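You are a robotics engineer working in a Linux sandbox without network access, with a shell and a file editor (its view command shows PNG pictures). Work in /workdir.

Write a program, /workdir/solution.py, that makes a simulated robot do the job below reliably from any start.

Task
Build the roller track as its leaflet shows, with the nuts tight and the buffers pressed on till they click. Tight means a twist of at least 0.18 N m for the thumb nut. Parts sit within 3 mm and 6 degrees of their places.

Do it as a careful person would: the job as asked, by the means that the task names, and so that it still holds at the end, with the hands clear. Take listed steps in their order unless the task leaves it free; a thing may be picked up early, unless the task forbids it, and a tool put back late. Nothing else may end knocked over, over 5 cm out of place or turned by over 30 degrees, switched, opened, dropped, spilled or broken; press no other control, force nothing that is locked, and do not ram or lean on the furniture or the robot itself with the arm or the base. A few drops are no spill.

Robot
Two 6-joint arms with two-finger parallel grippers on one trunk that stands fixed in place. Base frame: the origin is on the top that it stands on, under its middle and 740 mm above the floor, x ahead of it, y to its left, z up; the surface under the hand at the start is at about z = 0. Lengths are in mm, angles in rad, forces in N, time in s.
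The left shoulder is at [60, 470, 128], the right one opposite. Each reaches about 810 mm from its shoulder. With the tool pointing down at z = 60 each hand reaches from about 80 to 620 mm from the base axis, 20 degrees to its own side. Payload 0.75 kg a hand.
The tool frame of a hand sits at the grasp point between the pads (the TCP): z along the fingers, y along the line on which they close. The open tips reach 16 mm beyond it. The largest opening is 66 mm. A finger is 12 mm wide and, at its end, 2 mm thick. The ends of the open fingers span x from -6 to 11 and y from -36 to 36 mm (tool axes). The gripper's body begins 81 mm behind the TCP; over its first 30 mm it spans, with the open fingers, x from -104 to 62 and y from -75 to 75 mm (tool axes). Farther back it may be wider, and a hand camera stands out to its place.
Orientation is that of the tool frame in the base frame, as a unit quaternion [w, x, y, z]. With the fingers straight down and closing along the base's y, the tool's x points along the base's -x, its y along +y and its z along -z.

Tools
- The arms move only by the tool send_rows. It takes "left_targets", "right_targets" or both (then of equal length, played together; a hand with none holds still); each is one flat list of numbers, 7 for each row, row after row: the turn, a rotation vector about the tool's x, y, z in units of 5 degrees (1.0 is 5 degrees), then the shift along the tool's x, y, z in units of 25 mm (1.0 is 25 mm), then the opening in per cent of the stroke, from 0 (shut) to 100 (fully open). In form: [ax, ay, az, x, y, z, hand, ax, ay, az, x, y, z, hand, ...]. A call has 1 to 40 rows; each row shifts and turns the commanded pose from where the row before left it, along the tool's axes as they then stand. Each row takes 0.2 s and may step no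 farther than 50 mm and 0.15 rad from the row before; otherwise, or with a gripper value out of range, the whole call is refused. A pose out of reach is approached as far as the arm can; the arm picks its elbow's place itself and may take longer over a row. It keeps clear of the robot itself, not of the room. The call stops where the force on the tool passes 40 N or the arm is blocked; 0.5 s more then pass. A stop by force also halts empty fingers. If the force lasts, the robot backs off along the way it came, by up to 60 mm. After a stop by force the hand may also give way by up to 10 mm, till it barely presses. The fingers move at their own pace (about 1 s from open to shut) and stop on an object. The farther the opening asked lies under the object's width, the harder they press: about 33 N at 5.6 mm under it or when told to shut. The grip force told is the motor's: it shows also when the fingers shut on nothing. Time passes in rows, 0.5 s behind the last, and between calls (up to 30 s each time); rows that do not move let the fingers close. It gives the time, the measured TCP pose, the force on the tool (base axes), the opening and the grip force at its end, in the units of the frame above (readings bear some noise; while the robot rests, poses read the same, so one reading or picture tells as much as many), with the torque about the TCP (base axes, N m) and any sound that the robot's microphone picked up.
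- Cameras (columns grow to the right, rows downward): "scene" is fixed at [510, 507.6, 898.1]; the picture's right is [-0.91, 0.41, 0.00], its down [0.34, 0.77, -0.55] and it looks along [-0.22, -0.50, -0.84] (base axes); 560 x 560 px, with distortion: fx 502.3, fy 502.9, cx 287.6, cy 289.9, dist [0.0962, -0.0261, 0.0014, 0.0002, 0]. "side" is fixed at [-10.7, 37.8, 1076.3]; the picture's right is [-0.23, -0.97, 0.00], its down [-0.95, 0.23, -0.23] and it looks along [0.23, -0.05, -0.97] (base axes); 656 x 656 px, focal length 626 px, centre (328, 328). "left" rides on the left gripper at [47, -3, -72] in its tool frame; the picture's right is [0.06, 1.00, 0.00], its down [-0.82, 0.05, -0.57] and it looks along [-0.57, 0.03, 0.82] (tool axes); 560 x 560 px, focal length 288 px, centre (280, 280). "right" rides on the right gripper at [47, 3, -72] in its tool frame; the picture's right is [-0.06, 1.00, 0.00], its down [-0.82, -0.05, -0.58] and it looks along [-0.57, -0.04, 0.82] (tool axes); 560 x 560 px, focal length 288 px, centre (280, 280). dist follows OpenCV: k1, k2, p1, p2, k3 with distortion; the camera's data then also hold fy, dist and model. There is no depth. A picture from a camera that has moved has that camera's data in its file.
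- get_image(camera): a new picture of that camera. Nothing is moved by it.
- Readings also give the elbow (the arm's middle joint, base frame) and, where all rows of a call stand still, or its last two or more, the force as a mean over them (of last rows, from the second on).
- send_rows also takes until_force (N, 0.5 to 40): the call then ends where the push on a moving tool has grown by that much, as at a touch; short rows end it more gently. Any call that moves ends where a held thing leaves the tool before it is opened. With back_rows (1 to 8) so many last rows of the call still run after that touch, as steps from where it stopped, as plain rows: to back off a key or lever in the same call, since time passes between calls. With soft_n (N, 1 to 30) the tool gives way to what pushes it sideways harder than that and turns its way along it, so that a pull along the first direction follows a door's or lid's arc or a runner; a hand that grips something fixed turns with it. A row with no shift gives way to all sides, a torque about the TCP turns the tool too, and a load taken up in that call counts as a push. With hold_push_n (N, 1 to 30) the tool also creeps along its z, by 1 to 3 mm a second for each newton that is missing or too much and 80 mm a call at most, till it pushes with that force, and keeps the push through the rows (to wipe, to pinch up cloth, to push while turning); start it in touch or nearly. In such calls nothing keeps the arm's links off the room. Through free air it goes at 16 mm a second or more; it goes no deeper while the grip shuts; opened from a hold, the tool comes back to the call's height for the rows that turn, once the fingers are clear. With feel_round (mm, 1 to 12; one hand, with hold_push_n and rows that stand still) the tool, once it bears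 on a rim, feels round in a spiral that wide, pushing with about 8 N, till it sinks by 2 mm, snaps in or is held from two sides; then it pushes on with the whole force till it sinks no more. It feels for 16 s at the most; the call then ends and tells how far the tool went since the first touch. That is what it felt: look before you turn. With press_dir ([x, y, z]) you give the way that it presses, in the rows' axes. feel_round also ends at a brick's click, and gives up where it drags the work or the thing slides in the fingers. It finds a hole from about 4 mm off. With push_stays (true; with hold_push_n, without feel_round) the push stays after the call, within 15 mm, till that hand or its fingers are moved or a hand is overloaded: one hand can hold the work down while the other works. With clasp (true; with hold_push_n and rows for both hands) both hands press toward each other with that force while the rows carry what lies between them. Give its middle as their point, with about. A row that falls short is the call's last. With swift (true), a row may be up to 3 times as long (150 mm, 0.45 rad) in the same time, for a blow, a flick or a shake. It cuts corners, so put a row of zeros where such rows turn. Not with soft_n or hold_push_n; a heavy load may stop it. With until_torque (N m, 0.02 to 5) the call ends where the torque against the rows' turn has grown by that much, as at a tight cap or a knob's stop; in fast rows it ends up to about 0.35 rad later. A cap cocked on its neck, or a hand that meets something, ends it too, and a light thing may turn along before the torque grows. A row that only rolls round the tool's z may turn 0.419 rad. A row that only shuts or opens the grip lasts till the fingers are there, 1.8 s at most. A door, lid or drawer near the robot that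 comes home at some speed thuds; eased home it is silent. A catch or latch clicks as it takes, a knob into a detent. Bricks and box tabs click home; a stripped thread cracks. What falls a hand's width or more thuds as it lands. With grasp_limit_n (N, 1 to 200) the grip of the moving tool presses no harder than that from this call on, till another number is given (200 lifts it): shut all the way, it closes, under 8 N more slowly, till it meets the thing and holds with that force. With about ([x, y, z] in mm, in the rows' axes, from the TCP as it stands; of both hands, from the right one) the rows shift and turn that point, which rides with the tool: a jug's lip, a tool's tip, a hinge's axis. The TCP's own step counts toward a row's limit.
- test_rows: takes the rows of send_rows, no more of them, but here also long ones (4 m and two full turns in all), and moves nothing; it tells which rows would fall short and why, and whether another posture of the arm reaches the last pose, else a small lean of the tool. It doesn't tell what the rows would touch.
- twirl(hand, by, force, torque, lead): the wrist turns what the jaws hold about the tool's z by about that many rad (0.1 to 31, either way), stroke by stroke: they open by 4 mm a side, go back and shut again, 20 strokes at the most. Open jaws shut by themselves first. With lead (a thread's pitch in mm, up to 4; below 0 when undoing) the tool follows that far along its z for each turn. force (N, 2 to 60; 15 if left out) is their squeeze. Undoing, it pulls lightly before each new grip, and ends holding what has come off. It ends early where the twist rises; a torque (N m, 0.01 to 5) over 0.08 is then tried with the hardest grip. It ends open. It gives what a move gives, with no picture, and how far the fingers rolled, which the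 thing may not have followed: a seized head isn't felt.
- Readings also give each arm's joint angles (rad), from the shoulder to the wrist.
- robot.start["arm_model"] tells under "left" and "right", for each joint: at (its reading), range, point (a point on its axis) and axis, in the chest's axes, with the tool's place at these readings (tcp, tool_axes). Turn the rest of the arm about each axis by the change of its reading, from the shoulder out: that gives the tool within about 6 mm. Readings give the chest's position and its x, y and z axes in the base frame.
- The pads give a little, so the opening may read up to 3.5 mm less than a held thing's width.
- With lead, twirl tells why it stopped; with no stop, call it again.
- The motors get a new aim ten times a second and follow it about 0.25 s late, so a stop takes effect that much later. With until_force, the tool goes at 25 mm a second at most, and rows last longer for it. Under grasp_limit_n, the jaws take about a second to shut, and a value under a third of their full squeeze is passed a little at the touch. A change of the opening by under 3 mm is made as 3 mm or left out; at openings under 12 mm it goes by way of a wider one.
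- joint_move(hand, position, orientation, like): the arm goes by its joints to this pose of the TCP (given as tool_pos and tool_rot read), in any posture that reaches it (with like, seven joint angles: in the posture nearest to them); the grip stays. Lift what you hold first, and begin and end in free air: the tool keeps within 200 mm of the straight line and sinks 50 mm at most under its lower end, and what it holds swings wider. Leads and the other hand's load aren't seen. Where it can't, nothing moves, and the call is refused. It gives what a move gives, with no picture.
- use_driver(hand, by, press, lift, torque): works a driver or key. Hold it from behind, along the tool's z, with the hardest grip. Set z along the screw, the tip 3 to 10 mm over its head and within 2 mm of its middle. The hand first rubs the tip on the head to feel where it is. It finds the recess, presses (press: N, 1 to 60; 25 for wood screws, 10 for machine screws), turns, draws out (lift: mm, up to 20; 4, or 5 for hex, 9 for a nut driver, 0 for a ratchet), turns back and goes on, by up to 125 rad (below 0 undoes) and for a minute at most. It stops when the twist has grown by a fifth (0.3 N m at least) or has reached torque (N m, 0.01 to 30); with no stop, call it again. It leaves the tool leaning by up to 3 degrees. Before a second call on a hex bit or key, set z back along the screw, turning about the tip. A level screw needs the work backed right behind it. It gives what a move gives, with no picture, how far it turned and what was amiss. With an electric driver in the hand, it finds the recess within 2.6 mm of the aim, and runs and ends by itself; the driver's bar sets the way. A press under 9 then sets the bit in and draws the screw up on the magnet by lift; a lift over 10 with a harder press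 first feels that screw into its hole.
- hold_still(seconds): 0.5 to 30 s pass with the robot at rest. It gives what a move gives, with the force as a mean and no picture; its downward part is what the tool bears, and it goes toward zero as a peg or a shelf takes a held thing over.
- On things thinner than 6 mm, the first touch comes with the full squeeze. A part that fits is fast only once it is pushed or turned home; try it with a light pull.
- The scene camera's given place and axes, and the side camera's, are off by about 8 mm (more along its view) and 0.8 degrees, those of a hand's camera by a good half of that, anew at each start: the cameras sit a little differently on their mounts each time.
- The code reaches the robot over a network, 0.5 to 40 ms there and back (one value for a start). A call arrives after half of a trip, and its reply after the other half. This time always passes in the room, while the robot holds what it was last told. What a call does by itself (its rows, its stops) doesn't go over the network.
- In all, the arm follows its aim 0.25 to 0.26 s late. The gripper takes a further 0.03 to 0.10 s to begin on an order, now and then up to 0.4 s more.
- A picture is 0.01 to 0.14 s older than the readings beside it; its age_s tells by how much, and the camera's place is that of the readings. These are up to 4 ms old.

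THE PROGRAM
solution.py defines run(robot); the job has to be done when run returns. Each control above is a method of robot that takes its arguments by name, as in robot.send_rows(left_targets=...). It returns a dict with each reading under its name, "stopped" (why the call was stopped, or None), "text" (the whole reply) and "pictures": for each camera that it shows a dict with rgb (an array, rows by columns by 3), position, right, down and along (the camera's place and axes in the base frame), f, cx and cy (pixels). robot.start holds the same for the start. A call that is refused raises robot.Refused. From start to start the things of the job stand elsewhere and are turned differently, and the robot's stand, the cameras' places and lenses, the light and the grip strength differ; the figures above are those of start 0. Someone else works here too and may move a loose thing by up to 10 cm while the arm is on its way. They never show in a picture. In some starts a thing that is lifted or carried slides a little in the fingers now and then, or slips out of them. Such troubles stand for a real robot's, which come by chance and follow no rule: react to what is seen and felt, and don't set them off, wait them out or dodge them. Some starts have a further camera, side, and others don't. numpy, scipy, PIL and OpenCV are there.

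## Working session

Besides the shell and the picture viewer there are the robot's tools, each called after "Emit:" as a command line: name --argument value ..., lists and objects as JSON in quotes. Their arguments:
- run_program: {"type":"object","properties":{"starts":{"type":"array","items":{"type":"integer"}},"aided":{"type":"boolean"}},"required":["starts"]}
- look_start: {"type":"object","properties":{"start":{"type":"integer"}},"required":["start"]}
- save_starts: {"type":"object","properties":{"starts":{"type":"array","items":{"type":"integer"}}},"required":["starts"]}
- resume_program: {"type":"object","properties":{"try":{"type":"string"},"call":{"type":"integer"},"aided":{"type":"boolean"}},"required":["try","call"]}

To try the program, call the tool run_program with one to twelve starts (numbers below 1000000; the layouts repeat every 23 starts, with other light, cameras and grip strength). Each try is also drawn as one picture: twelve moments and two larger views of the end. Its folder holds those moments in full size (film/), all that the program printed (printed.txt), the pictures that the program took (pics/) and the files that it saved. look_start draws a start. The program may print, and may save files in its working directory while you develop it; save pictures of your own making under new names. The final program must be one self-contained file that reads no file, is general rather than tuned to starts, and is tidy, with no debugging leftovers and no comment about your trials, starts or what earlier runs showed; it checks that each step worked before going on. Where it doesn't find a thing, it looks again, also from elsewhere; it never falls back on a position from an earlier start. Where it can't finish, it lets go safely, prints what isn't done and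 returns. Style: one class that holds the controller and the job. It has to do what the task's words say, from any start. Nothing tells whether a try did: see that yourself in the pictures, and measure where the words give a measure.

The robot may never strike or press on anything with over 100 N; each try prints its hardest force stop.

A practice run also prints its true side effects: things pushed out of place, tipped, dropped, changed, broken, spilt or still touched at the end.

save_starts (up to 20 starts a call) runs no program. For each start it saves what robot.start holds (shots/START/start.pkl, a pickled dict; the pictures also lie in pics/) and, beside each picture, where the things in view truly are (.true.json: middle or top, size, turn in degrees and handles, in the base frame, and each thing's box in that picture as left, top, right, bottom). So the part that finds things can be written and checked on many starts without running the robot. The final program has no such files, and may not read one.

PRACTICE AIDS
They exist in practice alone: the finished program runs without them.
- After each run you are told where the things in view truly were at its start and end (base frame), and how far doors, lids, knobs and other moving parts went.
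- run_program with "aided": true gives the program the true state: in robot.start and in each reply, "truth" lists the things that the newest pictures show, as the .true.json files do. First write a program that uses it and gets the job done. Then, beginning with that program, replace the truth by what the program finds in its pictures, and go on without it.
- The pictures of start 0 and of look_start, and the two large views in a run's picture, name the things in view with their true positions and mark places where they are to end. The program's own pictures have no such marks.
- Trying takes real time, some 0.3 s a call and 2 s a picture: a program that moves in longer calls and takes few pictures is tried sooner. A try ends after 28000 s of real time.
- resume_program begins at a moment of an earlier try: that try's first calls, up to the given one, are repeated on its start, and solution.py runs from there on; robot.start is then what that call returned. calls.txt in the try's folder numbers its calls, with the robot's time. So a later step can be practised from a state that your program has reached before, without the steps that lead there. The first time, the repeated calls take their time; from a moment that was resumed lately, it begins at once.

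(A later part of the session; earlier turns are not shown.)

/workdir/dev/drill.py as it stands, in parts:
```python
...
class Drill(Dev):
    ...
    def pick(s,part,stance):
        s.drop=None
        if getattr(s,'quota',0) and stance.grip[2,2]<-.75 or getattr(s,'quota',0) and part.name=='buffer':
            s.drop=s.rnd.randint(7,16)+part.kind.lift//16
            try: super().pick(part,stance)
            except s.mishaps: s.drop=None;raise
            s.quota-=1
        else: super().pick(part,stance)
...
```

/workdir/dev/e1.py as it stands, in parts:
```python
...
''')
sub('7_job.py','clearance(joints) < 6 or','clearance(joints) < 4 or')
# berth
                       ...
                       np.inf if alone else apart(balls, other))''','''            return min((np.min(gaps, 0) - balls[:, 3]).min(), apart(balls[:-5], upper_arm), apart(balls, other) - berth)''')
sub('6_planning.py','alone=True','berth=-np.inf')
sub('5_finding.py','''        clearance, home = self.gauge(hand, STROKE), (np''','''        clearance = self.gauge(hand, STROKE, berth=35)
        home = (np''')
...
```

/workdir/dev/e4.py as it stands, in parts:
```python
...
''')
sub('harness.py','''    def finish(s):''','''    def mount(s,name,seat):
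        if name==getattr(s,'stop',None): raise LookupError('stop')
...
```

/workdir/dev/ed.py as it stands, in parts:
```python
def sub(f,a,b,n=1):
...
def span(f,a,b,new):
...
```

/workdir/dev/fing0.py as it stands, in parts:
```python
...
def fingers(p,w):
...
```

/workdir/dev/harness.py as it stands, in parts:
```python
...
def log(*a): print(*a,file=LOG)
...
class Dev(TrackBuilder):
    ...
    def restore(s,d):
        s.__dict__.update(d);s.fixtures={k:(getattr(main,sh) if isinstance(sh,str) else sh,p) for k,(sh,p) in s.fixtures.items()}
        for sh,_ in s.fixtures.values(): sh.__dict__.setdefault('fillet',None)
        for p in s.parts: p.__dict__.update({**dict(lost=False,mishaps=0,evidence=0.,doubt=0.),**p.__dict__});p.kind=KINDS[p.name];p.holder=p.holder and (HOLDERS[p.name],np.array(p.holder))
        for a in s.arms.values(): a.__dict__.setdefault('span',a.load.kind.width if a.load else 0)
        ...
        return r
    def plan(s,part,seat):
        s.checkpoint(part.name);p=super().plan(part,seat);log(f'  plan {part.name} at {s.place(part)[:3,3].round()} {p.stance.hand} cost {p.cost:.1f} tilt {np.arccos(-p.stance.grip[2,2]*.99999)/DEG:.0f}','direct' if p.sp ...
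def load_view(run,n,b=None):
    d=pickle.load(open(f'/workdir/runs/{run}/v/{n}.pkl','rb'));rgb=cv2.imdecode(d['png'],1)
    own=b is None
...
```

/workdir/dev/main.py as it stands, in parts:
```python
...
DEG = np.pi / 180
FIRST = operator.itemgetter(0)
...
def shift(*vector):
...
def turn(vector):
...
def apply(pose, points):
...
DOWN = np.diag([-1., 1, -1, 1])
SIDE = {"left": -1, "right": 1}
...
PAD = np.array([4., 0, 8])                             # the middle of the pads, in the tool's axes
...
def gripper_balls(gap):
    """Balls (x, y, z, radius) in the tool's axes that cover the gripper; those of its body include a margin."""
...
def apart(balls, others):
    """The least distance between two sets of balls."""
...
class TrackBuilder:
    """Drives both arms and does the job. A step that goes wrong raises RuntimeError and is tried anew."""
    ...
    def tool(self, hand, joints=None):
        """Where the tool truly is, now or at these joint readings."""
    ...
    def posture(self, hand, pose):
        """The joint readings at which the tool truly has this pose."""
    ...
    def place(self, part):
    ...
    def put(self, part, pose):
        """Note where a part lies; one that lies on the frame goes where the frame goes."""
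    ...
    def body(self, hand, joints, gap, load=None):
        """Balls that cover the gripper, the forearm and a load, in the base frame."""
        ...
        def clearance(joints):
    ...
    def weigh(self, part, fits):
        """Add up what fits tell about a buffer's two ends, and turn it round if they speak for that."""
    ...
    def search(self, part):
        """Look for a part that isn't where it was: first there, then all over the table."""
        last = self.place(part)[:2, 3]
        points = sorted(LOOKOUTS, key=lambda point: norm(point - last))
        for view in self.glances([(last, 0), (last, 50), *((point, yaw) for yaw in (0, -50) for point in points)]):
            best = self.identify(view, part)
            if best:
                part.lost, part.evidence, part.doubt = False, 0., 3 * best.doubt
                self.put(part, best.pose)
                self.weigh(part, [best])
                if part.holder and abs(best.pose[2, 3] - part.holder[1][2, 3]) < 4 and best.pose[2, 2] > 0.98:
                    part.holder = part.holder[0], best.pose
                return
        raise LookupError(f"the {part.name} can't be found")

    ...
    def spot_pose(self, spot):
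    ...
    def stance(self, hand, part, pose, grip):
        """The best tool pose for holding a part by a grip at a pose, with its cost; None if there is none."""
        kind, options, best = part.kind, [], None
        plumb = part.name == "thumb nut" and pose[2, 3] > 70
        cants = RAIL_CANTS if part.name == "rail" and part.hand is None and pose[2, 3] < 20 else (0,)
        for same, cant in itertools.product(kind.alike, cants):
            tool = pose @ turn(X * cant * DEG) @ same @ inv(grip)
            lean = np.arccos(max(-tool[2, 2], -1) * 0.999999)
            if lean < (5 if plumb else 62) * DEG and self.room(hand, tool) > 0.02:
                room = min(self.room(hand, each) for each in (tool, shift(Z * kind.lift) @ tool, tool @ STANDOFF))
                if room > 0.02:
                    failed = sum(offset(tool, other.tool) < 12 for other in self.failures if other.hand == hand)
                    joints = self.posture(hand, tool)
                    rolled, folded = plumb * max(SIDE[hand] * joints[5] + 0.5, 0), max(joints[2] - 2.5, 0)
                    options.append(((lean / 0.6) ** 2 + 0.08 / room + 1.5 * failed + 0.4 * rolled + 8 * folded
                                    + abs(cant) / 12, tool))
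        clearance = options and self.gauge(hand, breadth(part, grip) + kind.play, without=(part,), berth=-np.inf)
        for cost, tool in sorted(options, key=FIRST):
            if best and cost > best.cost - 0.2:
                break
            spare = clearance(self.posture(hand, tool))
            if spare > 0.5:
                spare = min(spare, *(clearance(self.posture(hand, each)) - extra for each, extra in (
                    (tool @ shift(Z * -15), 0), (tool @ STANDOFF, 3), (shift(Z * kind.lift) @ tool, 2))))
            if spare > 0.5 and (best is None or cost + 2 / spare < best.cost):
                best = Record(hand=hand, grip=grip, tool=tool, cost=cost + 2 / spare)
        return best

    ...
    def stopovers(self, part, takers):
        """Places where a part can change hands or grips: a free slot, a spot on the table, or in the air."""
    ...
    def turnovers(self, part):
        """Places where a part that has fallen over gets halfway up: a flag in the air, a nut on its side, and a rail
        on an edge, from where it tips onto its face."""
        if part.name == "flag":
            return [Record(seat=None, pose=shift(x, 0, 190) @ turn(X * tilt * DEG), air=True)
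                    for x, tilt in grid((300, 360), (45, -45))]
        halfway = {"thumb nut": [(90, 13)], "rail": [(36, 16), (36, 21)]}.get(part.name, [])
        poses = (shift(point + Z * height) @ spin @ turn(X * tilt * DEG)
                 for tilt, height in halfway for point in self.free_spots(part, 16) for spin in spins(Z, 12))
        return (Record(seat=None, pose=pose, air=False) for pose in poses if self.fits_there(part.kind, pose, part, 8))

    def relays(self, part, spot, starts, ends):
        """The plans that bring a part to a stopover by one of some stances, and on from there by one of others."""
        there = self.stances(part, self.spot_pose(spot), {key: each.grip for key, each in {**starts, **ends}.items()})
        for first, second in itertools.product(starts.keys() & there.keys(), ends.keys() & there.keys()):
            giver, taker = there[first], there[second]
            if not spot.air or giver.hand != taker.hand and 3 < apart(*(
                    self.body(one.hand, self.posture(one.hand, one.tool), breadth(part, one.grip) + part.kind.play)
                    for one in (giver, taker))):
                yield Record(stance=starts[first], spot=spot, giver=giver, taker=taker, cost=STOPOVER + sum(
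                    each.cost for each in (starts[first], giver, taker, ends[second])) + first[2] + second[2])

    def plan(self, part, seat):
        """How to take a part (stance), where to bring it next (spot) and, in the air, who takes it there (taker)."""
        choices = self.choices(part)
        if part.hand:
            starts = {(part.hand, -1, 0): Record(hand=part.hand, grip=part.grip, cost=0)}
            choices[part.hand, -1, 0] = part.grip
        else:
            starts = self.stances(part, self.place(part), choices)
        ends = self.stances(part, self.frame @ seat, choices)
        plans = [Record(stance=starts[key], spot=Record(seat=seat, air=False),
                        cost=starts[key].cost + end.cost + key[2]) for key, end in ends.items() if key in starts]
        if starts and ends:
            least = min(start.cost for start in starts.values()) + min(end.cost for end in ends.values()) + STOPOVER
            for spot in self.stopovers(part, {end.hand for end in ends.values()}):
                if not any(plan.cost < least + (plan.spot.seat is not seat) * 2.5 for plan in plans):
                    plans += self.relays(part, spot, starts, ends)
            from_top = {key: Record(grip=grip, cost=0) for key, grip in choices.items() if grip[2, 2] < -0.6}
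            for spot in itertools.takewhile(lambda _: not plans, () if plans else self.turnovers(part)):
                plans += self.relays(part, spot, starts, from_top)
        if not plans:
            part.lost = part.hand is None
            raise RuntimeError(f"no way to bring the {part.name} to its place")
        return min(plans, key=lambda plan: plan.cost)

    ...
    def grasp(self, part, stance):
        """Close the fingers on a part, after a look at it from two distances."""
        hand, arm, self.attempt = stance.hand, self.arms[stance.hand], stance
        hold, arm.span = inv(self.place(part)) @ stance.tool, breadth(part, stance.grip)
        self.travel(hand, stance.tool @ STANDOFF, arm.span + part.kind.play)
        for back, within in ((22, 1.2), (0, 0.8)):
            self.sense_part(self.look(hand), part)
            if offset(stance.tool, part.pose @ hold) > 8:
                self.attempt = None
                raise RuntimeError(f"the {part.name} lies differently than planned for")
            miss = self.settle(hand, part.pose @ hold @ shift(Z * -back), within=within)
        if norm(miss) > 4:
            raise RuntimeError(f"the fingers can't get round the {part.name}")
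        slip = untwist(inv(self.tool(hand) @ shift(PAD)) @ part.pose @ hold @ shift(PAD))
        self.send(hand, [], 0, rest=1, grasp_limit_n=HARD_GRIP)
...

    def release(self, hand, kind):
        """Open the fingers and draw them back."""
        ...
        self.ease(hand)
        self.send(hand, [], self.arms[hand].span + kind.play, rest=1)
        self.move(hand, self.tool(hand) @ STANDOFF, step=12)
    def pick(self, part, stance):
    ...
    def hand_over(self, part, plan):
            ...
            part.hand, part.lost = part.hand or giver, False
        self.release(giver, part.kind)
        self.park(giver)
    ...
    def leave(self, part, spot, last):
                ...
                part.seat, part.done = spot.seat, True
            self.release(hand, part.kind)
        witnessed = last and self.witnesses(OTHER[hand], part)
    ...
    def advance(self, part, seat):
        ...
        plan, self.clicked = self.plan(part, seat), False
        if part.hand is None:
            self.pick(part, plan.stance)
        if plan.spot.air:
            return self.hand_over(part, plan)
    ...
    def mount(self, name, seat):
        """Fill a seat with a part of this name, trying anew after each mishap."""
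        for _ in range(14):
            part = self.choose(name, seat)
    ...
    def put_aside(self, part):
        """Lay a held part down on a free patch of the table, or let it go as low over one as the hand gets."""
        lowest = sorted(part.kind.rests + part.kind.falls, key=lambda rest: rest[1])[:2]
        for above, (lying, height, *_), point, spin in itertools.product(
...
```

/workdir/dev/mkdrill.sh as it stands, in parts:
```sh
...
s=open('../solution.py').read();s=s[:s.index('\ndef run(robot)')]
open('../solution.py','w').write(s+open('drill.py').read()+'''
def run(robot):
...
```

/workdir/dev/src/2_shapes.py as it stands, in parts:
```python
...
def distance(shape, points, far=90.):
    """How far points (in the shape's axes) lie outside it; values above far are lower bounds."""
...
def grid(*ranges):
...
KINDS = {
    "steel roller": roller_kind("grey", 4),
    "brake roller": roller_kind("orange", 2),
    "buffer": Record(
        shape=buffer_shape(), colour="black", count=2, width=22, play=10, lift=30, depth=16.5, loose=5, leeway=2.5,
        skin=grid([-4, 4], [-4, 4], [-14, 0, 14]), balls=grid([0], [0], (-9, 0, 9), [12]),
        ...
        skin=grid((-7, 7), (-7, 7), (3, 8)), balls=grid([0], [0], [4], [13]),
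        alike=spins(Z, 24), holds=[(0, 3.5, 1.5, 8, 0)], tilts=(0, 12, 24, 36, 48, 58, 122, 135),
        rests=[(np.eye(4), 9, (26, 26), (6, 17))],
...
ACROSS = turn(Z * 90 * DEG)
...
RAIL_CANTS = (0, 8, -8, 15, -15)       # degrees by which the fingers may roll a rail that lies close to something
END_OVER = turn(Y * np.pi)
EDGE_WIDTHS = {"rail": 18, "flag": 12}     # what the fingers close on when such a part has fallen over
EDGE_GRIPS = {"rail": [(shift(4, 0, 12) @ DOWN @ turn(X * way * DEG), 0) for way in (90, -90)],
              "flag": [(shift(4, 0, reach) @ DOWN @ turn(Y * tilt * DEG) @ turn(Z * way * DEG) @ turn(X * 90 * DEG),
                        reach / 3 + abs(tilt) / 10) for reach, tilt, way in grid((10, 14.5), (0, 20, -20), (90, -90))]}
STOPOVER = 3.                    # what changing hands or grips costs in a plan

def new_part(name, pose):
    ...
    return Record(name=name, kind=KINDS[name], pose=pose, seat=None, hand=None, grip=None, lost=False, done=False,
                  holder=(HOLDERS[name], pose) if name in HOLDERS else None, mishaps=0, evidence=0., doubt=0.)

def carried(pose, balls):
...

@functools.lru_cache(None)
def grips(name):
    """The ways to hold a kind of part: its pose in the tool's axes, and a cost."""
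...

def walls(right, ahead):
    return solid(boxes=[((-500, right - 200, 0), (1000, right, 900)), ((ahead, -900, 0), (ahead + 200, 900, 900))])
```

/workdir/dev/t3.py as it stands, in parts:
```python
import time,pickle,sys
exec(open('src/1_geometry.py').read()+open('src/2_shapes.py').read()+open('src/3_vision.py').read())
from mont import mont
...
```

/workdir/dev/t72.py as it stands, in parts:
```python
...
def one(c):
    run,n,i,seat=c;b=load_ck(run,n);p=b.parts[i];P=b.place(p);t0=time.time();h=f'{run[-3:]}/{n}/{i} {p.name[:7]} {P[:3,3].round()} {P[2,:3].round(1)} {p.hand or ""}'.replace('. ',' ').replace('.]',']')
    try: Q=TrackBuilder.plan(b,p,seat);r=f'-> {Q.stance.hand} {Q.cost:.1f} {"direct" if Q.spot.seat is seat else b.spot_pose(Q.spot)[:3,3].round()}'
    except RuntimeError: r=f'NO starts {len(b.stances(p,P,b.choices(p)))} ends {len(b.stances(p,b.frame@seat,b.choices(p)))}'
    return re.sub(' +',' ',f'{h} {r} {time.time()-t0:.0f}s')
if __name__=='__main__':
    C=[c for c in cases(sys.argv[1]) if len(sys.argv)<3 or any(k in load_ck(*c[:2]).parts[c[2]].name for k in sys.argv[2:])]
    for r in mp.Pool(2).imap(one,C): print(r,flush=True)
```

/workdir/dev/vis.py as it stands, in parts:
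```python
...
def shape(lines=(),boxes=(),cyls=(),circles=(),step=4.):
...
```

```bash
cd /workdir/dev; export OMP_NUM_THREADS=1; python - <<'E'
from ed import *
S,P,J,F='2_shapes.py','6_planning.py','7_job.py','5_finding.py'
sub(S,'tilts=(0, 12, 24, 36, 48, 58, 122, 135),','tilts=(0, 12, 24, 36, 43, 50, 58),')
span(S,'EDGE_WIDTHS =','STOPOVER = ','''FALLEN_GRIPS = {"rail": [(shift(4, 0, 12) @ DOWN @ turn(X * way * DEG), 0) for way in (90, -90)],
                "thumb nut": [(shift(PAD) @ DOWN @ turn(Y * tilt * DEG) @ shift(Z * 2.5), 1)
                              for tilt in (130, 142, -130, -142)],
                "flag": [(shift(4, 0, depth) @ DOWN @ turn(Y * tilt * DEG) @ turn(Z * way * DEG) @ ON_SIDE,
                          depth / 3 + abs(tilt) / 10) for depth, tilt, way in grid((10, 14.5), (0, 20, -20), (90, -90))]}
NARROW = 5                       # the play of the fingers where there is no room for the usual
''')
sub(S,'END_OVER = turn(Y * np.pi)\n','END_OVER, ON_SIDE = turn(Y * np.pi), turn(X * np.pi / 2)\n')
sub(S,'EDGE_GRIPS','FALLEN_GRIPS',0)
sub(S,'''mishaps=0, evidence=0., doubt=0.)''','''play=KINDS[name].play,
                  mishaps=0, evidence=0., doubt=0.)''')
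span(S,'@functools.lru_cache(None)\ndef grips','def walls','''def fits_hand(kind, grip):
    """Whether a part that is held so keeps clear of the gripper's body."""
    return apart(gripper_balls(0)[gripper_balls(0)[:, 2] < -70], carried(grip, kind.balls)) > 0


@functools.lru_cache(None)
def grips(name):
    """The ways to hold a kind of part: its pose in the tool's axes, and a cost."""
    kind = KINDS[name]
    tilts = sorted({way * tilt for tilt in kind.tilts for way in (1, -1)})
    found = [(shift(pad_x, 0, pad_z) @ DOWN @ turn(Y * tilt * DEG) @ shift(-x, 0, -z), cost)
             for (x, z, pad_x, pad_z, cost), tilt in itertools.product(kind.holds, tilts)]
    return [(grip, cost) for grip, cost in found if fits_hand(kind, grip)] + FALLEN_GRIPS.get(name, [])


def breadth(part, grip):
    """How wide a part is between the fingers."""
    if abs(grip[1, 1]) > 0.7:
        return part.kind.width
    points = grid((0, 4, 8), np.arange(0.1, 33, 0.3), (4, 8, 12, 15))
    return 2 * points[distance(part.kind.shape, apply(inv(grip), points)) < 0.15, 1].max(initial=0)


''')
sub(P,'breadth(part, grip) + kind.play, without','breadth(part, grip) + part.play, without')
sub(P,'''            spare = clearance(self.posture(hand, tool))
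            if spare > 0.5:
                spare = min(spare, *(clearance(self.posture(hand, each)) - extra for each, extra in (''','''            spare = clearance(self.posture(hand, tool)) + graze
            if spare > 0.5:
                spare = min(spare, *(clearance(self.posture(hand, each)) + graze - extra for each, extra in (''')
sub(P,'''        kind, options, best = part.kind, [], None
''','''        kind, options, best, graze = part.kind, [], None, 2 * (part.play == NARROW)
''')
sub(P,'part.kind.play','part.play',0)
sub(P,'''{"thumb nut": [(90, 13)], "rail": [(36, 16), (36, 21)]}''','''{"thumb nut": [(90, 13), (102, 14.5)], "rail": [(36, 13.7), (40, 14)]}''')
span(P,'    def plan(self',None,'''    def plans(self, part, seat):
        """How to take a part (stance), where to bring it next (spot) and, in the air, who takes it there (taker)."""
        choices = self.choices(part)
        if part.hand:
            starts = {(part.hand, -1, 0): Record(hand=part.hand, grip=part.grip, cost=0)}
            choices[part.hand, -1, 0] = part.grip
        else:
            starts = self.stances(part, self.place(part), choices)
        ends = starts and self.stances(part, self.frame @ seat, choices)
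        plans = [Record(stance=starts[key], spot=Record(seat=seat, air=False),
                        cost=starts[key].cost + end.cost + key[2]) for key, end in ends.items() if key in starts]
        if ends:
            least = min(start.cost for start in starts.values()) + min(end.cost for end in ends.values()) + STOPOVER
            for spot in self.stopovers(part, {end.hand for end in ends.values()}):
                if not any(plan.cost < least + (plan.spot.seat is not seat) * 2.5 for plan in plans):
                    plans += self.relays(part, spot, starts, ends)
            from_top = {key: Record(grip=grip, cost=0) for key, grip in choices.items() if grip[2, 2] < -0.6}
            for spot in itertools.takewhile(lambda _: not plans, () if plans else self.turnovers(part)):
                plans += self.relays(part, spot, starts, from_top)
        return plans

    def plan(self, part, seat):
        """The cheapest plan, if need be with little room for the fingers; None if there is none."""
        for play in (part.kind.play, NARROW):
            part.play = play
            plans = self.plans(part, seat)
            if plans:
                return min(plans, key=lambda plan: plan.cost)
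        return None

    def makeshift(self, part):
        """Any stance at all for a part that has fallen where none of the usual grips serves."""
        kind, random, found = part.kind, np.random.default_rng(part.mishaps), []
        for _ in range(9000 // (len(kind.alike) + 10)):
            lying = random.choice([np.eye(4), ACROSS, ON_SIDE])
            point, depth = apply(lying, random.choice(kind.balls)[:3]) * (1, 0, 1), random.uniform(8, 14)
            grip = shift(4, 0, depth) @ turn(Y * random.uniform(0, 2 * np.pi)) @ shift(-point) @ lying
            if norm(point) < 65 and breadth(part, grip) < 50 and fits_hand(kind, grip):
                stances = (self.stance(hand, part, self.place(part), grip) for hand in SIDE)
                found += [(stance.cost + depth / 4 + norm(point) / 25, stance) for stance in stances if stance]
        if not found:
            part.lost = True
            raise RuntimeError(f"the fingers can't get at the {part.name}")
        return min(found, key=FIRST)[1]
''')
sub(J,'arm.span + part.kind.play','arm.span + part.play',0)
sub(J,'def release(self, hand, kind):','def release(self, hand, part):')
sub(J,'self.arms[hand].span + kind.play, rest=1)','self.arms[hand].span + part.play, rest=1)')
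sub(J,'self.release(giver, part.kind)','self.release(giver, part)')
sub(J,'self.release(hand, part.kind)','self.release(hand, part)')
sub(J,'''        if part.hand is None:
            self.pick(part, plan.stance)
''','''        if plan is None:
            return self.put_aside(part) if part.hand else self.pick(part, self.makeshift(part))
        if part.hand is None:
            self.pick(part, plan.stance)
''')
sub(J,'for _ in range(14):','for _ in range(20):')
sub(J,'key=lambda rest: rest[1])[:2]','key=lambda rest: rest[1])')
sub(F,'''                self.put(part, best.pose)
                self.weigh(part, [best])
                if part.holder and abs(best.pose[2, 3] - part.holder[1][2, 3]) < 4 and best.pose[2, 2] > 0.98:
                    part.holder = part.holder[0], best.pose''','''                pose = shift(Z * -apply(best.pose, part.kind.shape.points)[:, 2].min(initial=0)) @ best.pose
                if part.name in ("rail", "stop plate") and pose[2, 2] < 0:      # these are the same either way up
                    pose = pose @ END_OVER
                self.put(part, pose)
                self.weigh(part, [best])
                if part.holder and abs(pose[2, 3] - part.holder[1][2, 3]) < 4 and pose[2, 2] > 0.98:
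                    part.holder = part.holder[0], pose''')
sub('harness.py','evidence=0.,doubt=0.)','evidence=0.,doubt=0.,play=KINDS[p.name].play)')
sub('harness.py',"p=super().plan(part,seat);log(","p=super().plan(part,seat)\n        if p is None: log(f'  plan {part.name} at {s.place(part)[:3,3].round()} {part.hand} no way');return p\n        log('N'*(part.play==NARROW)+")
sub('harness.py',"    def plan(s,part,seat):","""    def makeshift(s,part):
        m=super().makeshift(part);log(f'  plan makeshift {m.hand} {m.cost:.1f} span {breadth(part,m.grip):.0f} lean {np.arccos(-m.tool[2,2]*.9999)/DEG:.0f} at',apply(inv(m.grip),PAD).round());return m
    def plan(s,part,seat):""")
sub('t72.py',"P=b.place(p);t0","""P=b.place(p)
    if not p.hand:
        P=shift(Z*-apply(P,p.kind.shape.points)[:,2].min(initial=0))@P
        if p.name in('rail','stop plate') and P[2,2]<0: P=P@END_OVER
        b.put(p,P)
    t0""")
span('t72.py',"    try: Q=","    return re.sub","""    Q=TrackBuilder.plan(b,p,seat)
    if Q: r=f'-> {p.play} {Q.stance.hand} {Q.cost:.1f} {"direct" if Q.spot.seat is seat else b.spot_pose(Q.spot)[:3,3].round()}'
    elif p.hand: r='aside'
    else:
        try: m=b.makeshift(p);r=f'makeshift {m.cost:.1f} span {breadth(p,m.grip):.0f} lean {np.arccos(-m.tool[2,2]*.9999)/DEG:.0f} {apply(inv(m.grip),PAD).round()}'
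        except RuntimeError: r='NO'
""")
E
sh mk.sh; awk 'length>120' main.py; timeout 575 python t72.py 030
```

```text
                          depth / 3 + abs(tilt) / 10) for depth, tilt, way in grid((10, 14.5), (0, 20, -20), (90, -90))]}
163/114/5 steel r [325 214 31] [ 0.2 0.9 -0.5] -> 5 left 4.3 direct 1s
163/314/6 brake r [295 242 22] [-0 0 1] makeshift 1.5 span 28 lean 13 [-20. -1. -0.] 3s
163/497/2 stop pl [ 335 -263 25] [-0 -0.8 0.6] makeshift 4.2 span 6 lean 56 [-42. 0. 23.] 1s
163/596/0 rail [446 -23 12] [-0 1 0] -> 5 right 10.9 [135. 150. 14.] 30s
163/614/0 rail [454 -25 23] [-0.1 -0.9 0.4] -> 11 right 12.2 [ 90. 120. 14.] 56s
163/921/7 thumb n [ 260 -149 13] [-1 -0 -0] makeshift 0.5 span 18 lean 1 [0. 0. 0.] 8s
164/250/7 brake r [395 131 15] [ 0 -0 1] -> 5 left 7.5 [303. -6. 43.] 2s
164/399/9 buffer [ 250 -135 12] [ 0.4 -0.9 0 ] NO 12s
164/626/2 stop pl [ 528 -308 17] [-0 -0.9 0.4] NO 1s
164/740/1 rail [430 -72 9] [-0 -0 1] -> 11 right 3.0 direct 1s
164/831/0 rail [344 13 56] [-0.2 0 1 ] -> 11 right 1.5 direct 1s
164/964/8 thumb n [ 437 -214 9] [ 0 -0 -1] -> 11 right 17.3 [120. 15. 13.] 3s
164/1051/7 thumb n [185 -41 13] [-1 -0 0] -> 5 right 12.0 [120. -75. 13.] 3s
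164/1203/7 thumb n [ 333 -160 13] [-1 0 0] makeshift 2.2 span 26 lean 15 [-0. 1. 4.] 7s
164/1357/5 flag [ 430 -457 4] [ 0 1 -0] -> 16 right 12.8 [300. 0. 190.] 1s
169/125/4 steel r [332 6 27] [0.2 0.8 0.6] makeshift 1.5 span 28 lean 29 [-9. 5. 0.] 4s
169/530/2 stop pl [ 419 -424 43] [-0 0 1] -> 16 right 0.6 direct 1s
169/599/1 rail [400 -60 9] [-0 -0 1] -> 5 right 3.2 direct 2s
169/622/1 rail [428 -63 18] [0 0.9 0.5] -> 11 right 12.6 [ 90. 180. 14.] 32s
169/659/1 rail [ 106 -203 49] [-0 -1 0] right aside 28s
169/690/0 rail [295 -60 49] [0.1 0 1 ] -> 11 right 1.0 direct 1s
169/866/9 thumb n [234 -4 10] [ 0 -0 -1] -> 5 left 13.7 [435. 0. 14.] 38s
169/944/9 thumb n [259 6 123] [-0.2 -0.9 0.4] makeshift 1.1 span 26 lean 5 [1. 0. 4.] 0s
169/1024/11 thumb n [ 172 -208 10] [ 0 -0 -1] -> 11 right 12.4 [ 105. -120. 13.] 6s
169/1207/6 flag [ 459 -223 3] [ 0 -1 -0] -> 16 right 13.4 [300. 0. 190.] 1s
170/444/2 stop pl [ 366 -323 43] [-0 -0 1] -> 16 right 0.5 direct 1s
170/509/0 rail [350 -26 42] [-0.2 -1 0.2] makeshift 1.8 span 18 lean 42 [-1. 2. 0.] 1s
170/611/0 rail [449 -70 40] [-0 1 -0.1] right -> 5 right 9.5 [435. -75. 14.] 36s
170/682/11 thumb n [451 -1 54] [1 0 0.1] right -> 5 right 10.3 [450. 0. 14.] 84s
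176/262/7 brake r [241 65 14] [-0 0 1] makeshift 1.0 span 28 lean 13 [-20. -1. -0.] 5s
176/448/2 stop pl [ 286 -424 3] [0 1 0] NO 1s
176/577/0 rail [367 -72 42] [ 0 -1 -0] right -> 5 right 10.3 [390. 0. 14.] 24s
176/825/10 thumb n [ 276 -345 15] [1 0.1 0.1] -> 11 right 10.7 [450. 0. 13.] 8s
176/825/11 thumb n [121 69 9] [-0 0 -1] -> 11 left 11.3 [450. 60. 14.] 42s
176/951/11 thumb n [ 525 -379 10] [ 0 0 -1] -> 11 right 11.2 [450. 60. 13.] 21s
176/1147/7 flag [ 395 -357 3] [-0 -1 0] -> 16 right 13.6 [300. 0. 190.] 1s
```

```bash
cd /workdir/dev; python - <<'E'
from ed import *
sub('2_shapes.py','''ON_SIDE,
                          depth / 3 + abs(tilt) / 10) for depth, tilt, way in grid((10, 14.5), (0, 20, -20), (90, -90))]}''','''ON_SIDE,
                          depth / 3 + abs(tilt) / 10)
                         for depth, tilt, way in grid((10, 14.5), (0, 20, -20), (90, -90))]}''')
sub('drill.py','s.rnd.randint(7,16)','s.rnd.randint(6,13)')
E
cat mkdrill.sh; sh mkdrill.sh "exercise([('steel roller',4,1),('brake roller',2,0),('buffer',1,1),('rail',2,1),('thumb nut',4,1),('flag',1,1)])"; sed -i 's/^\( *\)print(f"\(trying\|not done\)/\1log(f"\2/' ../solution.py; awk 'length>120' main.py
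```

```text
cd /workdir/dev; sh mkdev.sh
python - "$1" <<'P'
import sys
s=open('../solution.py').read();s=s[:s.index('\ndef run(robot)')]
open('../solution.py','w').write(s+open('drill.py').read()+'''
def run(robot):
    b=Drill(Proxy(robot))
    try: b.%s
    except Exception: log(traceback.format_exc())
'''%sys.argv[1])
P
```

Emit:
run_program --starts '[196,197,198,199,200,201,202]' --aided true

```text
start 196: the program ran to its end; ended at 2107 s after 956 calls; force stops 0; side effects: none; picture: runs/032_start196/film.png
truly, at the start (base frame, mm): track frame middle [240.0, -26.0, 38.0], turned 87.0 degrees; steel roller middle [293.0, 283.0, 22.0], turned -11.0 degrees; steel roller middle [380.0, 267.0, 22.0], turned -11.0 degrees; brake roller middle [250.0, 291.0, 22.0], turned -11.0 degrees; steel roller middle [466.0, 250.0, 22.0], turned -11.0 degrees; steel roller middle [336.0, 275.0, 22.0], turned -11.0 degrees; brake roller middle [423.0, 258.0, 22.0], turned -11.0 degrees; guide rail middle [378.0, -43.0, 9.0], turned -84.0 degrees; guide rail middle [441.0, -64.0, 9.0], turned -91.0 degrees; stop plate middle [420.0, -302.0, 45.0], turned -93.0 degrees; route flag middle [415.0, -409.0, 66.0], turned -93.0 degrees; rubber buffer middle [96.0, -333.0, 11.0], turned -138.0 degrees; thumb nut middle [314.0, -474.0, 9.0], turned -160.0 degrees; thumb nut middle [332.0, -429.0, 9.0], turned 178.0 degrees; rubber buffer middle [228.0, -321.0, 11.0], turned -35.0 degrees; thumb nut middle [251.0, -425.0, 9.0], turned 137.0 degrees
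truly, at the end (base frame, mm): track frame middle [240.0, -25.0, 38.0], turned 86.0 degrees; steel roller middle [242.0, 15.0, 43.0], turned 86.0 degrees; steel roller middle [233.0, -122.0, 43.0], turned -94.0 degrees; brake roller middle [246.0, 61.0, 43.0], turned -94.0 degrees; steel roller middle [229.0, -168.0, 43.0], turned 86.0 degrees; steel roller middle [239.0, -30.0, 43.0], turned 86.0 degrees; brake roller middle [237.0, -76.0, 43.0], turned -94.0 degrees; guide rail middle [160.0, -48.0, 59.0], turned -94.0 degrees; guide rail middle [316.0, -59.0, 59.0], turned 86.0 degrees; stop plate middle [420.0, -302.0, 45.0], turned -93.0 degrees; route flag middle [170.0, 108.0, 110.0], turned -94.0 degrees; rubber buffer middle [96.0, -333.0, 11.0], turned -138.0 degrees; thumb nut middle [310.0, -150.0, 85.0], turned -33.0 degrees; thumb nut middle [322.0, 34.0, 85.0], turned -72.0 degrees; rubber buffer middle [217.0, 109.0, 52.0], turned -1.0 degrees; thumb nut middle [154.0, -140.0, 84.0], turned -161.0 degrees

start 197: the program ran to its end; ended at 2810 s after 998 calls; force stops 0; side effects: none; picture: runs/032_start197/film.png
truly, at the start (base frame, mm): track frame middle [292.0, -108.0, 38.0], turned -89.0 degrees; steel roller middle [320.0, 173.0, 22.0], turned 2.0 degrees; steel roller middle [408.0, 176.0, 22.0], turned 2.0 degrees; brake roller middle [276.0, 171.0, 22.0], turned 2.0 degrees; steel roller middle [496.0, 179.0, 22.0], turned 2.0 degrees; steel roller middle [364.0, 174.0, 22.0], turned 2.0 degrees; brake roller middle [452.0, 178.0, 22.0], turned 2.0 degrees; guide rail middle [435.0, -66.0, 9.0], turned -86.0 degrees; guide rail middle [492.0, -136.0, 9.0], turned -88.0 degrees; stop plate middle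 [440.0, -418.0, 45.0], turned -109.0 degrees; route flag middle [406.0, -520.0, 66.0], turned -109.0 degrees; rubber buffer middle [314.0, -330.0, 11.0], turned -175.0 degrees; thumb nut middle [276.0, -426.0, 9.0], turned 53.0 degrees; thumb nut middle [318.0, -570.0, 9.0], turned -177.0 degrees; rubber buffer middle [220.0, -482.0, 11.0], turned 117.0 degrees; thumb nut middle [98.0, -179.0, 9.0], turned -39.0 degrees
truly, at the end (base frame, mm): track frame middle [292.0, -108.0, 38.0], turned -89.0 degrees; steel roller middle [293.0, -148.0, 43.0], turned -89.0 degrees; steel roller middle [290.0, -11.0, 43.0], turned 91.0 degrees; brake roller middle [293.0, -194.0, 43.0], turned 91.0 degrees; steel roller middle [289.0, 36.0, 43.0], turned -89.0 degrees; steel roller middle [291.0, -102.0, 43.0], turned 91.0 degrees; brake roller middle [291.0, -56.0, 43.0], turned -89.0 degrees; guide rail middle [369.0, -78.0, 59.0], turned -89.0 degrees; guide rail middle [213.0, -81.0, 59.0], turned -89.0 degrees; stop plate middle [440.0, -418.0, 45.0], turned -109.0 degrees; route flag middle [106.0, -78.0, 60.0], turned 179.0 degrees; rubber buffer middle [326.0, -239.0, 52.0], turned -22.0 degrees; thumb nut middle [367.0, 14.0, 85.0], turned -20.0 degrees; thumb nut middle [215.0, -173.0, 85.0], turned -51.0 degrees; rubber buffer middle [122.0, 14.0, 11.0], turned -4.0 degrees; thumb nut middle [371.0, -170.0, 85.0], turned -36.0 degrees

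start 198: the program ran to its end; ended at 3042 s after 1165 calls; force stops 0; side effects: none; picture: runs/032_start198/film.png
truly, at the start (base frame, mm): track frame middle [279.0, -34.0, 38.0], turned -97.0 degrees; steel roller middle [287.0, 294.0, 22.0], turned -6.0 degrees; steel roller middle [374.0, 284.0, 22.0], turned -6.0 degrees; brake roller middle [243.0, 299.0, 22.0], turned -6.0 degrees; steel roller middle [462.0, 275.0, 22.0], turned -6.0 degrees; steel roller middle [330.0, 289.0, 22.0], turned -6.0 degrees; brake roller middle [418.0, 279.0, 22.0], turned -6.0 degrees; guide rail middle [420.0, -1.0, 9.0], turned -91.0 degrees; guide rail middle [465.0, -85.0, 9.0], turned -91.0 degrees; stop plate middle [408.0, -337.0, 45.0], turned -92.0 degrees; route flag middle [404.0, -444.0, 66.0], turned -92.0 degrees; rubber buffer middle [119.0, -15.0, 11.0], turned 69.0 degrees; thumb nut middle [264.0, -276.0, 9.0], turned 124.0 degrees; thumb nut middle [142.0, -340.0, 9.0], turned -27.0 degrees; rubber buffer middle [525.0, -286.0, 11.0], turned 81.0 degrees; thumb nut middle [297.0, -421.0, 9.0], turned -106.0 degrees
truly, at the end (base frame, mm): track frame middle [278.0, -33.0, 38.0], turned -97.0 degrees; steel roller middle [280.0, -28.0, 43.0], turned 83.0 degrees; steel roller middle [290.0, 64.0, 43.0], turned -97.0 degrees; brake roller middle [268.0, -119.0, 43.0], turned 83.0 degrees; steel roller middle [296.0, 109.0, 43.0], turned 83.0 degrees; steel roller middle [273.0, -73.0, 43.0], turned 83.0 degrees; brake roller middle [285.0, 18.0, 43.0], turned -97.0 degrees; guide rail middle [359.0, -15.0, 59.0], turned -97.0 degrees; guide rail middle [205.0, 6.0, 59.0], turned -98.0 degrees; stop plate middle [408.0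, -337.0, 45.0], turned -92.0 degrees; route flag middle [341.0, -170.0, 110.0], turned -98.0 degrees; rubber buffer middle [138.0, 164.0, 11.0], turned 170.0 degrees; thumb nut middle [315.0, -152.0, 43.0], turned 72.0 degrees; thumb nut middle [193.0, -86.0, 85.0], turned -120.0 degrees; rubber buffer middle [293.0, -168.0, 52.0], turned 151.0 degrees; thumb nut middle [216.0, 96.0, 84.0], turned 1.0 degrees

start 199: the program ran to its end; ended at 2090 s after 925 calls; force stops 0; side effects: none; picture: runs/032_start199/film.png
truly, at the start (base frame, mm): track frame middle [187.0, -130.0, 38.0], turned -81.0 degrees; steel roller middle [186.0, 196.0, 22.0], turned -9.0 degrees; steel roller middle [272.0, 182.0, 22.0], turned -9.0 degrees; brake roller middle [142.0, 203.0, 22.0], turned -9.0 degrees; steel roller middle [359.0, 168.0, 22.0], turned -9.0 degrees; steel roller middle [229.0, 189.0, 22.0], turned -9.0 degrees; brake roller middle [316.0, 175.0, 22.0], turned -9.0 degrees; guide rail middle [408.0, -123.0, 9.0], turned 80.0 degrees; guide rail middle [475.0, -170.0, 9.0], turned -90.0 degrees; stop plate middle [364.0, -468.0, 45.0], turned -89.0 degrees; route flag middle [366.0, -575.0, 66.0], turned -89.0 degrees; rubber buffer middle [182.0, -569.0, 11.0], turned -93.0 degrees; thumb nut middle [207.0, -400.0, 9.0], turned -144.0 degrees; thumb nut middle [547.0, -398.0, 9.0], turned -158.0 degrees; rubber buffer middle [448.0, -490.0, 11.0], turned -99.0 degrees; thumb nut middle [433.0, -385.0, 9.0], turned -138.0 degrees
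truly, at the end (base frame, mm):

start 200: the program ran to its end; ended at 1854 s after 930 calls; force stops 0; side effects: none; picture: runs/032_start200/film.png
truly, at the start (base frame, mm): track frame middle [260.0, -78.0, 38.0], turned -94.0 degrees; steel roller middle [229.0, 213.0, 22.0], turned 19.0 degrees; steel roller middle [312.0, 241.0, 22.0], turned 19.0 degrees; brake roller middle [188.0, 198.0, 22.0], turned 19.0 degrees; steel roller middle [396.0, 270.0, 22.0], turned 19.0 degrees; steel roller middle [271.0, 227.0, 22.0], turned 19.0 degrees; brake roller middle [354.0, 255.0, 22.0], turned 19.0 degrees; guide rail middle [405.0, -59.0, 9.0], turned -91.0 degrees; guide rail middle [450.0, -150.0, 9.0], turned -92.0 degrees; stop plate middle [422.0, -390.0, 45.0], turned -92.0 degrees; route flag middle [418.0, -497.0, 66.0], turned -92.0 degrees; rubber buffer middle [34.0, -165.0, 11.0], turned 172.0 degrees; thumb nut middle [268.0, -399.0, 9.0], turned 152.0 degrees; thumb nut middle [537.0, -414.0, 9.0], turned 106.0 degrees; rubber buffer middle [195.0, -481.0, 11.0], turned 153.0 degrees; thumb nut middle [342.0, -547.0, 9.0], turned 40.0 degrees
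truly, at the end (base frame, mm): track frame middle [260.0, -77.0, 38.0], turned -94.0 degrees; steel roller middle [257.0, -118.0, 43.0], turned 86.0 degrees; steel roller middle [266.0, 20.0, 43.0], turned 86.0 degrees; brake roller middle [254.0, -163.0, 43.0], turned 86.0 degrees; steel roller middle [270.0, 66.0, 43.0], turned 86.0 degrees; steel roller middle [261.0, -72.0, 43.0], turned 86.0 degrees; brake roller middle [264.0, -26.0, 43.0], turned -94.0 degrees; guide rail middle [185.0, -43.0, 59.0], turned 86.0 degrees; guide rail middle [340.0, -55.0, 59.0], turned -94.0 degrees; stop plate middle [419.0, -390.0, 45.0], turned -95.0 degrees; route flag middle [331.0, -210.0, 110.0], turned -94.0 degrees; rubber buffer middle [283.0, -211.0, 52.0], turned -133.0 degrees; thumb nut middle [334.0, -146.0, 84.0], turned 168.0 degrees; thumb nut middle [191.0, 48.0, 85.0], turned -161.0 degrees; rubber buffer middle [195.0, -481.0, 11.0], turned 153.0 degrees; thumb nut middle [178.0, -135.0, 85.0], turned -72.0 degrees

start 201: the program ran to its end; ended at 3090 s after 1123 calls; force stops 0; side effects: none; picture: runs/032_start201/film.png
truly, at the start (base frame, mm): track frame middle [269.0, -123.0, 38.0], turned -89.0 degrees; steel roller middle [219.0, 228.0, 22.0], turned -7.0 degrees; steel roller middle [306.0, 217.0, 22.0], turned -7.0 degrees; brake roller middle [175.0, 233.0, 22.0], turned -7.0 degrees; steel roller middle [394.0, 206.0, 22.0], turned -7.0 degrees; steel roller middle [263.0, 222.0, 22.0], turned -7.0 degrees; brake roller middle [350.0, 211.0, 22.0], turned -7.0 degrees; guide rail middle [420.0, -191.0, 9.0], turned -85.0 degrees; guide rail middle [479.0, -148.0, 9.0], turned -92.0 degrees; stop plate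 middle [355.0, -445.0, 45.0], turned -78.0 degrees; route flag middle [377.0, -550.0, 66.0], turned -78.0 degrees; rubber buffer middle [571.0, -520.0, 11.0], turned -92.0 degrees; thumb nut middle [91.0, -59.0, 9.0], turned 29.0 degrees; thumb nut middle [222.0, -343.0, 9.0], turned -91.0 degrees; rubber buffer middle [254.0, -483.0, 11.0], turned -129.0 degrees; thumb nut middle [259.0, -537.0, 9.0], turned -71.0 degrees
truly, at the end (base frame, mm): track frame middle [269.0, -123.0, 38.0], turned -89.0 degrees; steel roller middle [267.0, -26.0, 43.0], turned 91.0 degrees; steel roller middle [270.0, -163.0, 43.0], turned 91.0 degrees; brake roller middle [269.0, -72.0, 43.0], turned -89.0 degrees; steel roller middle [267.0, 21.0, 43.0], turned -89.0 degrees; steel roller middle [269.0, -117.0, 43.0], turned 91.0 degrees; brake roller middle [270.0, -210.0, 43.0], turned 91.0 degrees; guide rail middle [347.0, -94.0, 59.0], turned -89.0 degrees; guide rail middle [191.0, -95.0, 59.0], turned -90.0 degrees; stop plate middle [355.0, -445.0, 45.0], turned -79.0 degrees; route flag middle [349.0, -250.0, 110.0], turned 91.0 degrees; rubber buffer middle [571.0, -520.0, 11.0], turned -92.0 degrees; thumb nut middle [299.0, -3.0, 32.0], turned 5.0 degrees; thumb nut middle [347.0, -186.0, 85.0], turned 83.0 degrees; rubber buffer middle [302.0, -254.0, 52.0], turned 113.0 degrees; thumb nut middle [191.0, -187.0, 85.0], turned 83.0 degrees

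start 202: the program ran to its end; ended at 4506 s after 1291 calls; force stops 0; side effects: none; picture: runs/032_start202/film.png
truly, at the start (base frame, mm): track frame middle [183.0, -52.0, 38.0], turned -97.0 degrees; steel roller middle [173.0, 279.0, 22.0], turned -14.0 degrees; steel roller middle [258.0, 258.0, 22.0], turned -14.0 degrees; brake roller middle [130.0, 290.0, 22.0], turned -14.0 degrees; steel roller middle [344.0, 237.0, 22.0], turned -14.0 degrees; steel roller middle [216.0, 269.0, 22.0], turned -14.0 degrees; brake roller middle [301.0, 248.0, 22.0], turned -14.0 degrees; guide rail middle [333.0, -19.0, 9.0], turned 88.0 degrees; guide rail middle [497.0, 26.0, 9.0], turned -93.0 degrees; stop plate middle [410.0, -262.0, 45.0], turned -91.0 degrees; route flag middle [408.0, -369.0, 66.0], turned -91.0 degrees; rubber buffer middle [128.0, -289.0, 11.0], turned 180.0 degrees; thumb nut middle [343.0, -211.0, 9.0], turned 142.0 degrees; thumb nut middle [522.0, -298.0, 9.0], turned -47.0 degrees; rubber buffer middle [557.0, -492.0, 11.0], turned 84.0 degrees; thumb nut middle [228.0, -370.0, 9.0], turned -112.0 degrees
truly, at the end (base frame, mm): track frame middle [193.0, -46.0, 38.0], turned -92.0 degrees; steel roller middle [199.0, 51.0, 43.0], turned 88.0 degrees; steel roller middle [193.0, -86.0, 43.0], turned 88.0 degrees; brake roller middle [195.0, 6.0, 43.0], turned -92.0 degrees; steel roller middle [200.0, 97.0, 43.0], turned 88.0 degrees; steel roller middle [194.0, -40.0, 43.0], turned 88.0 degrees; brake roller middle [190.0, -132.0, 43.0], turned 88.0 degrees; guide rail middle [117.0, -14.0, 59.0], turned 88.0 degrees; guide rail middle [272.0, -21.0, 59.0], turned -92.0 degrees; stop plate middle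 [410.0, -262.0, 45.0], turned -92.0 degrees; route flag middle [266.0, -176.0, 110.0], turned 88.0 degrees; rubber buffer middle [220.0, -178.0, 52.0], turned -25.0 degrees; thumb nut middle [269.0, -112.0, 84.0], turned -114.0 degrees; thumb nut middle [483.0, -324.0, 9.0], turned -46.0 degrees; rubber buffer middle [557.0, -492.0, 11.0], turned 84.0 degrees; thumb nut middle [276.0, 72.0, 84.0], turned -24.0 degrees
```

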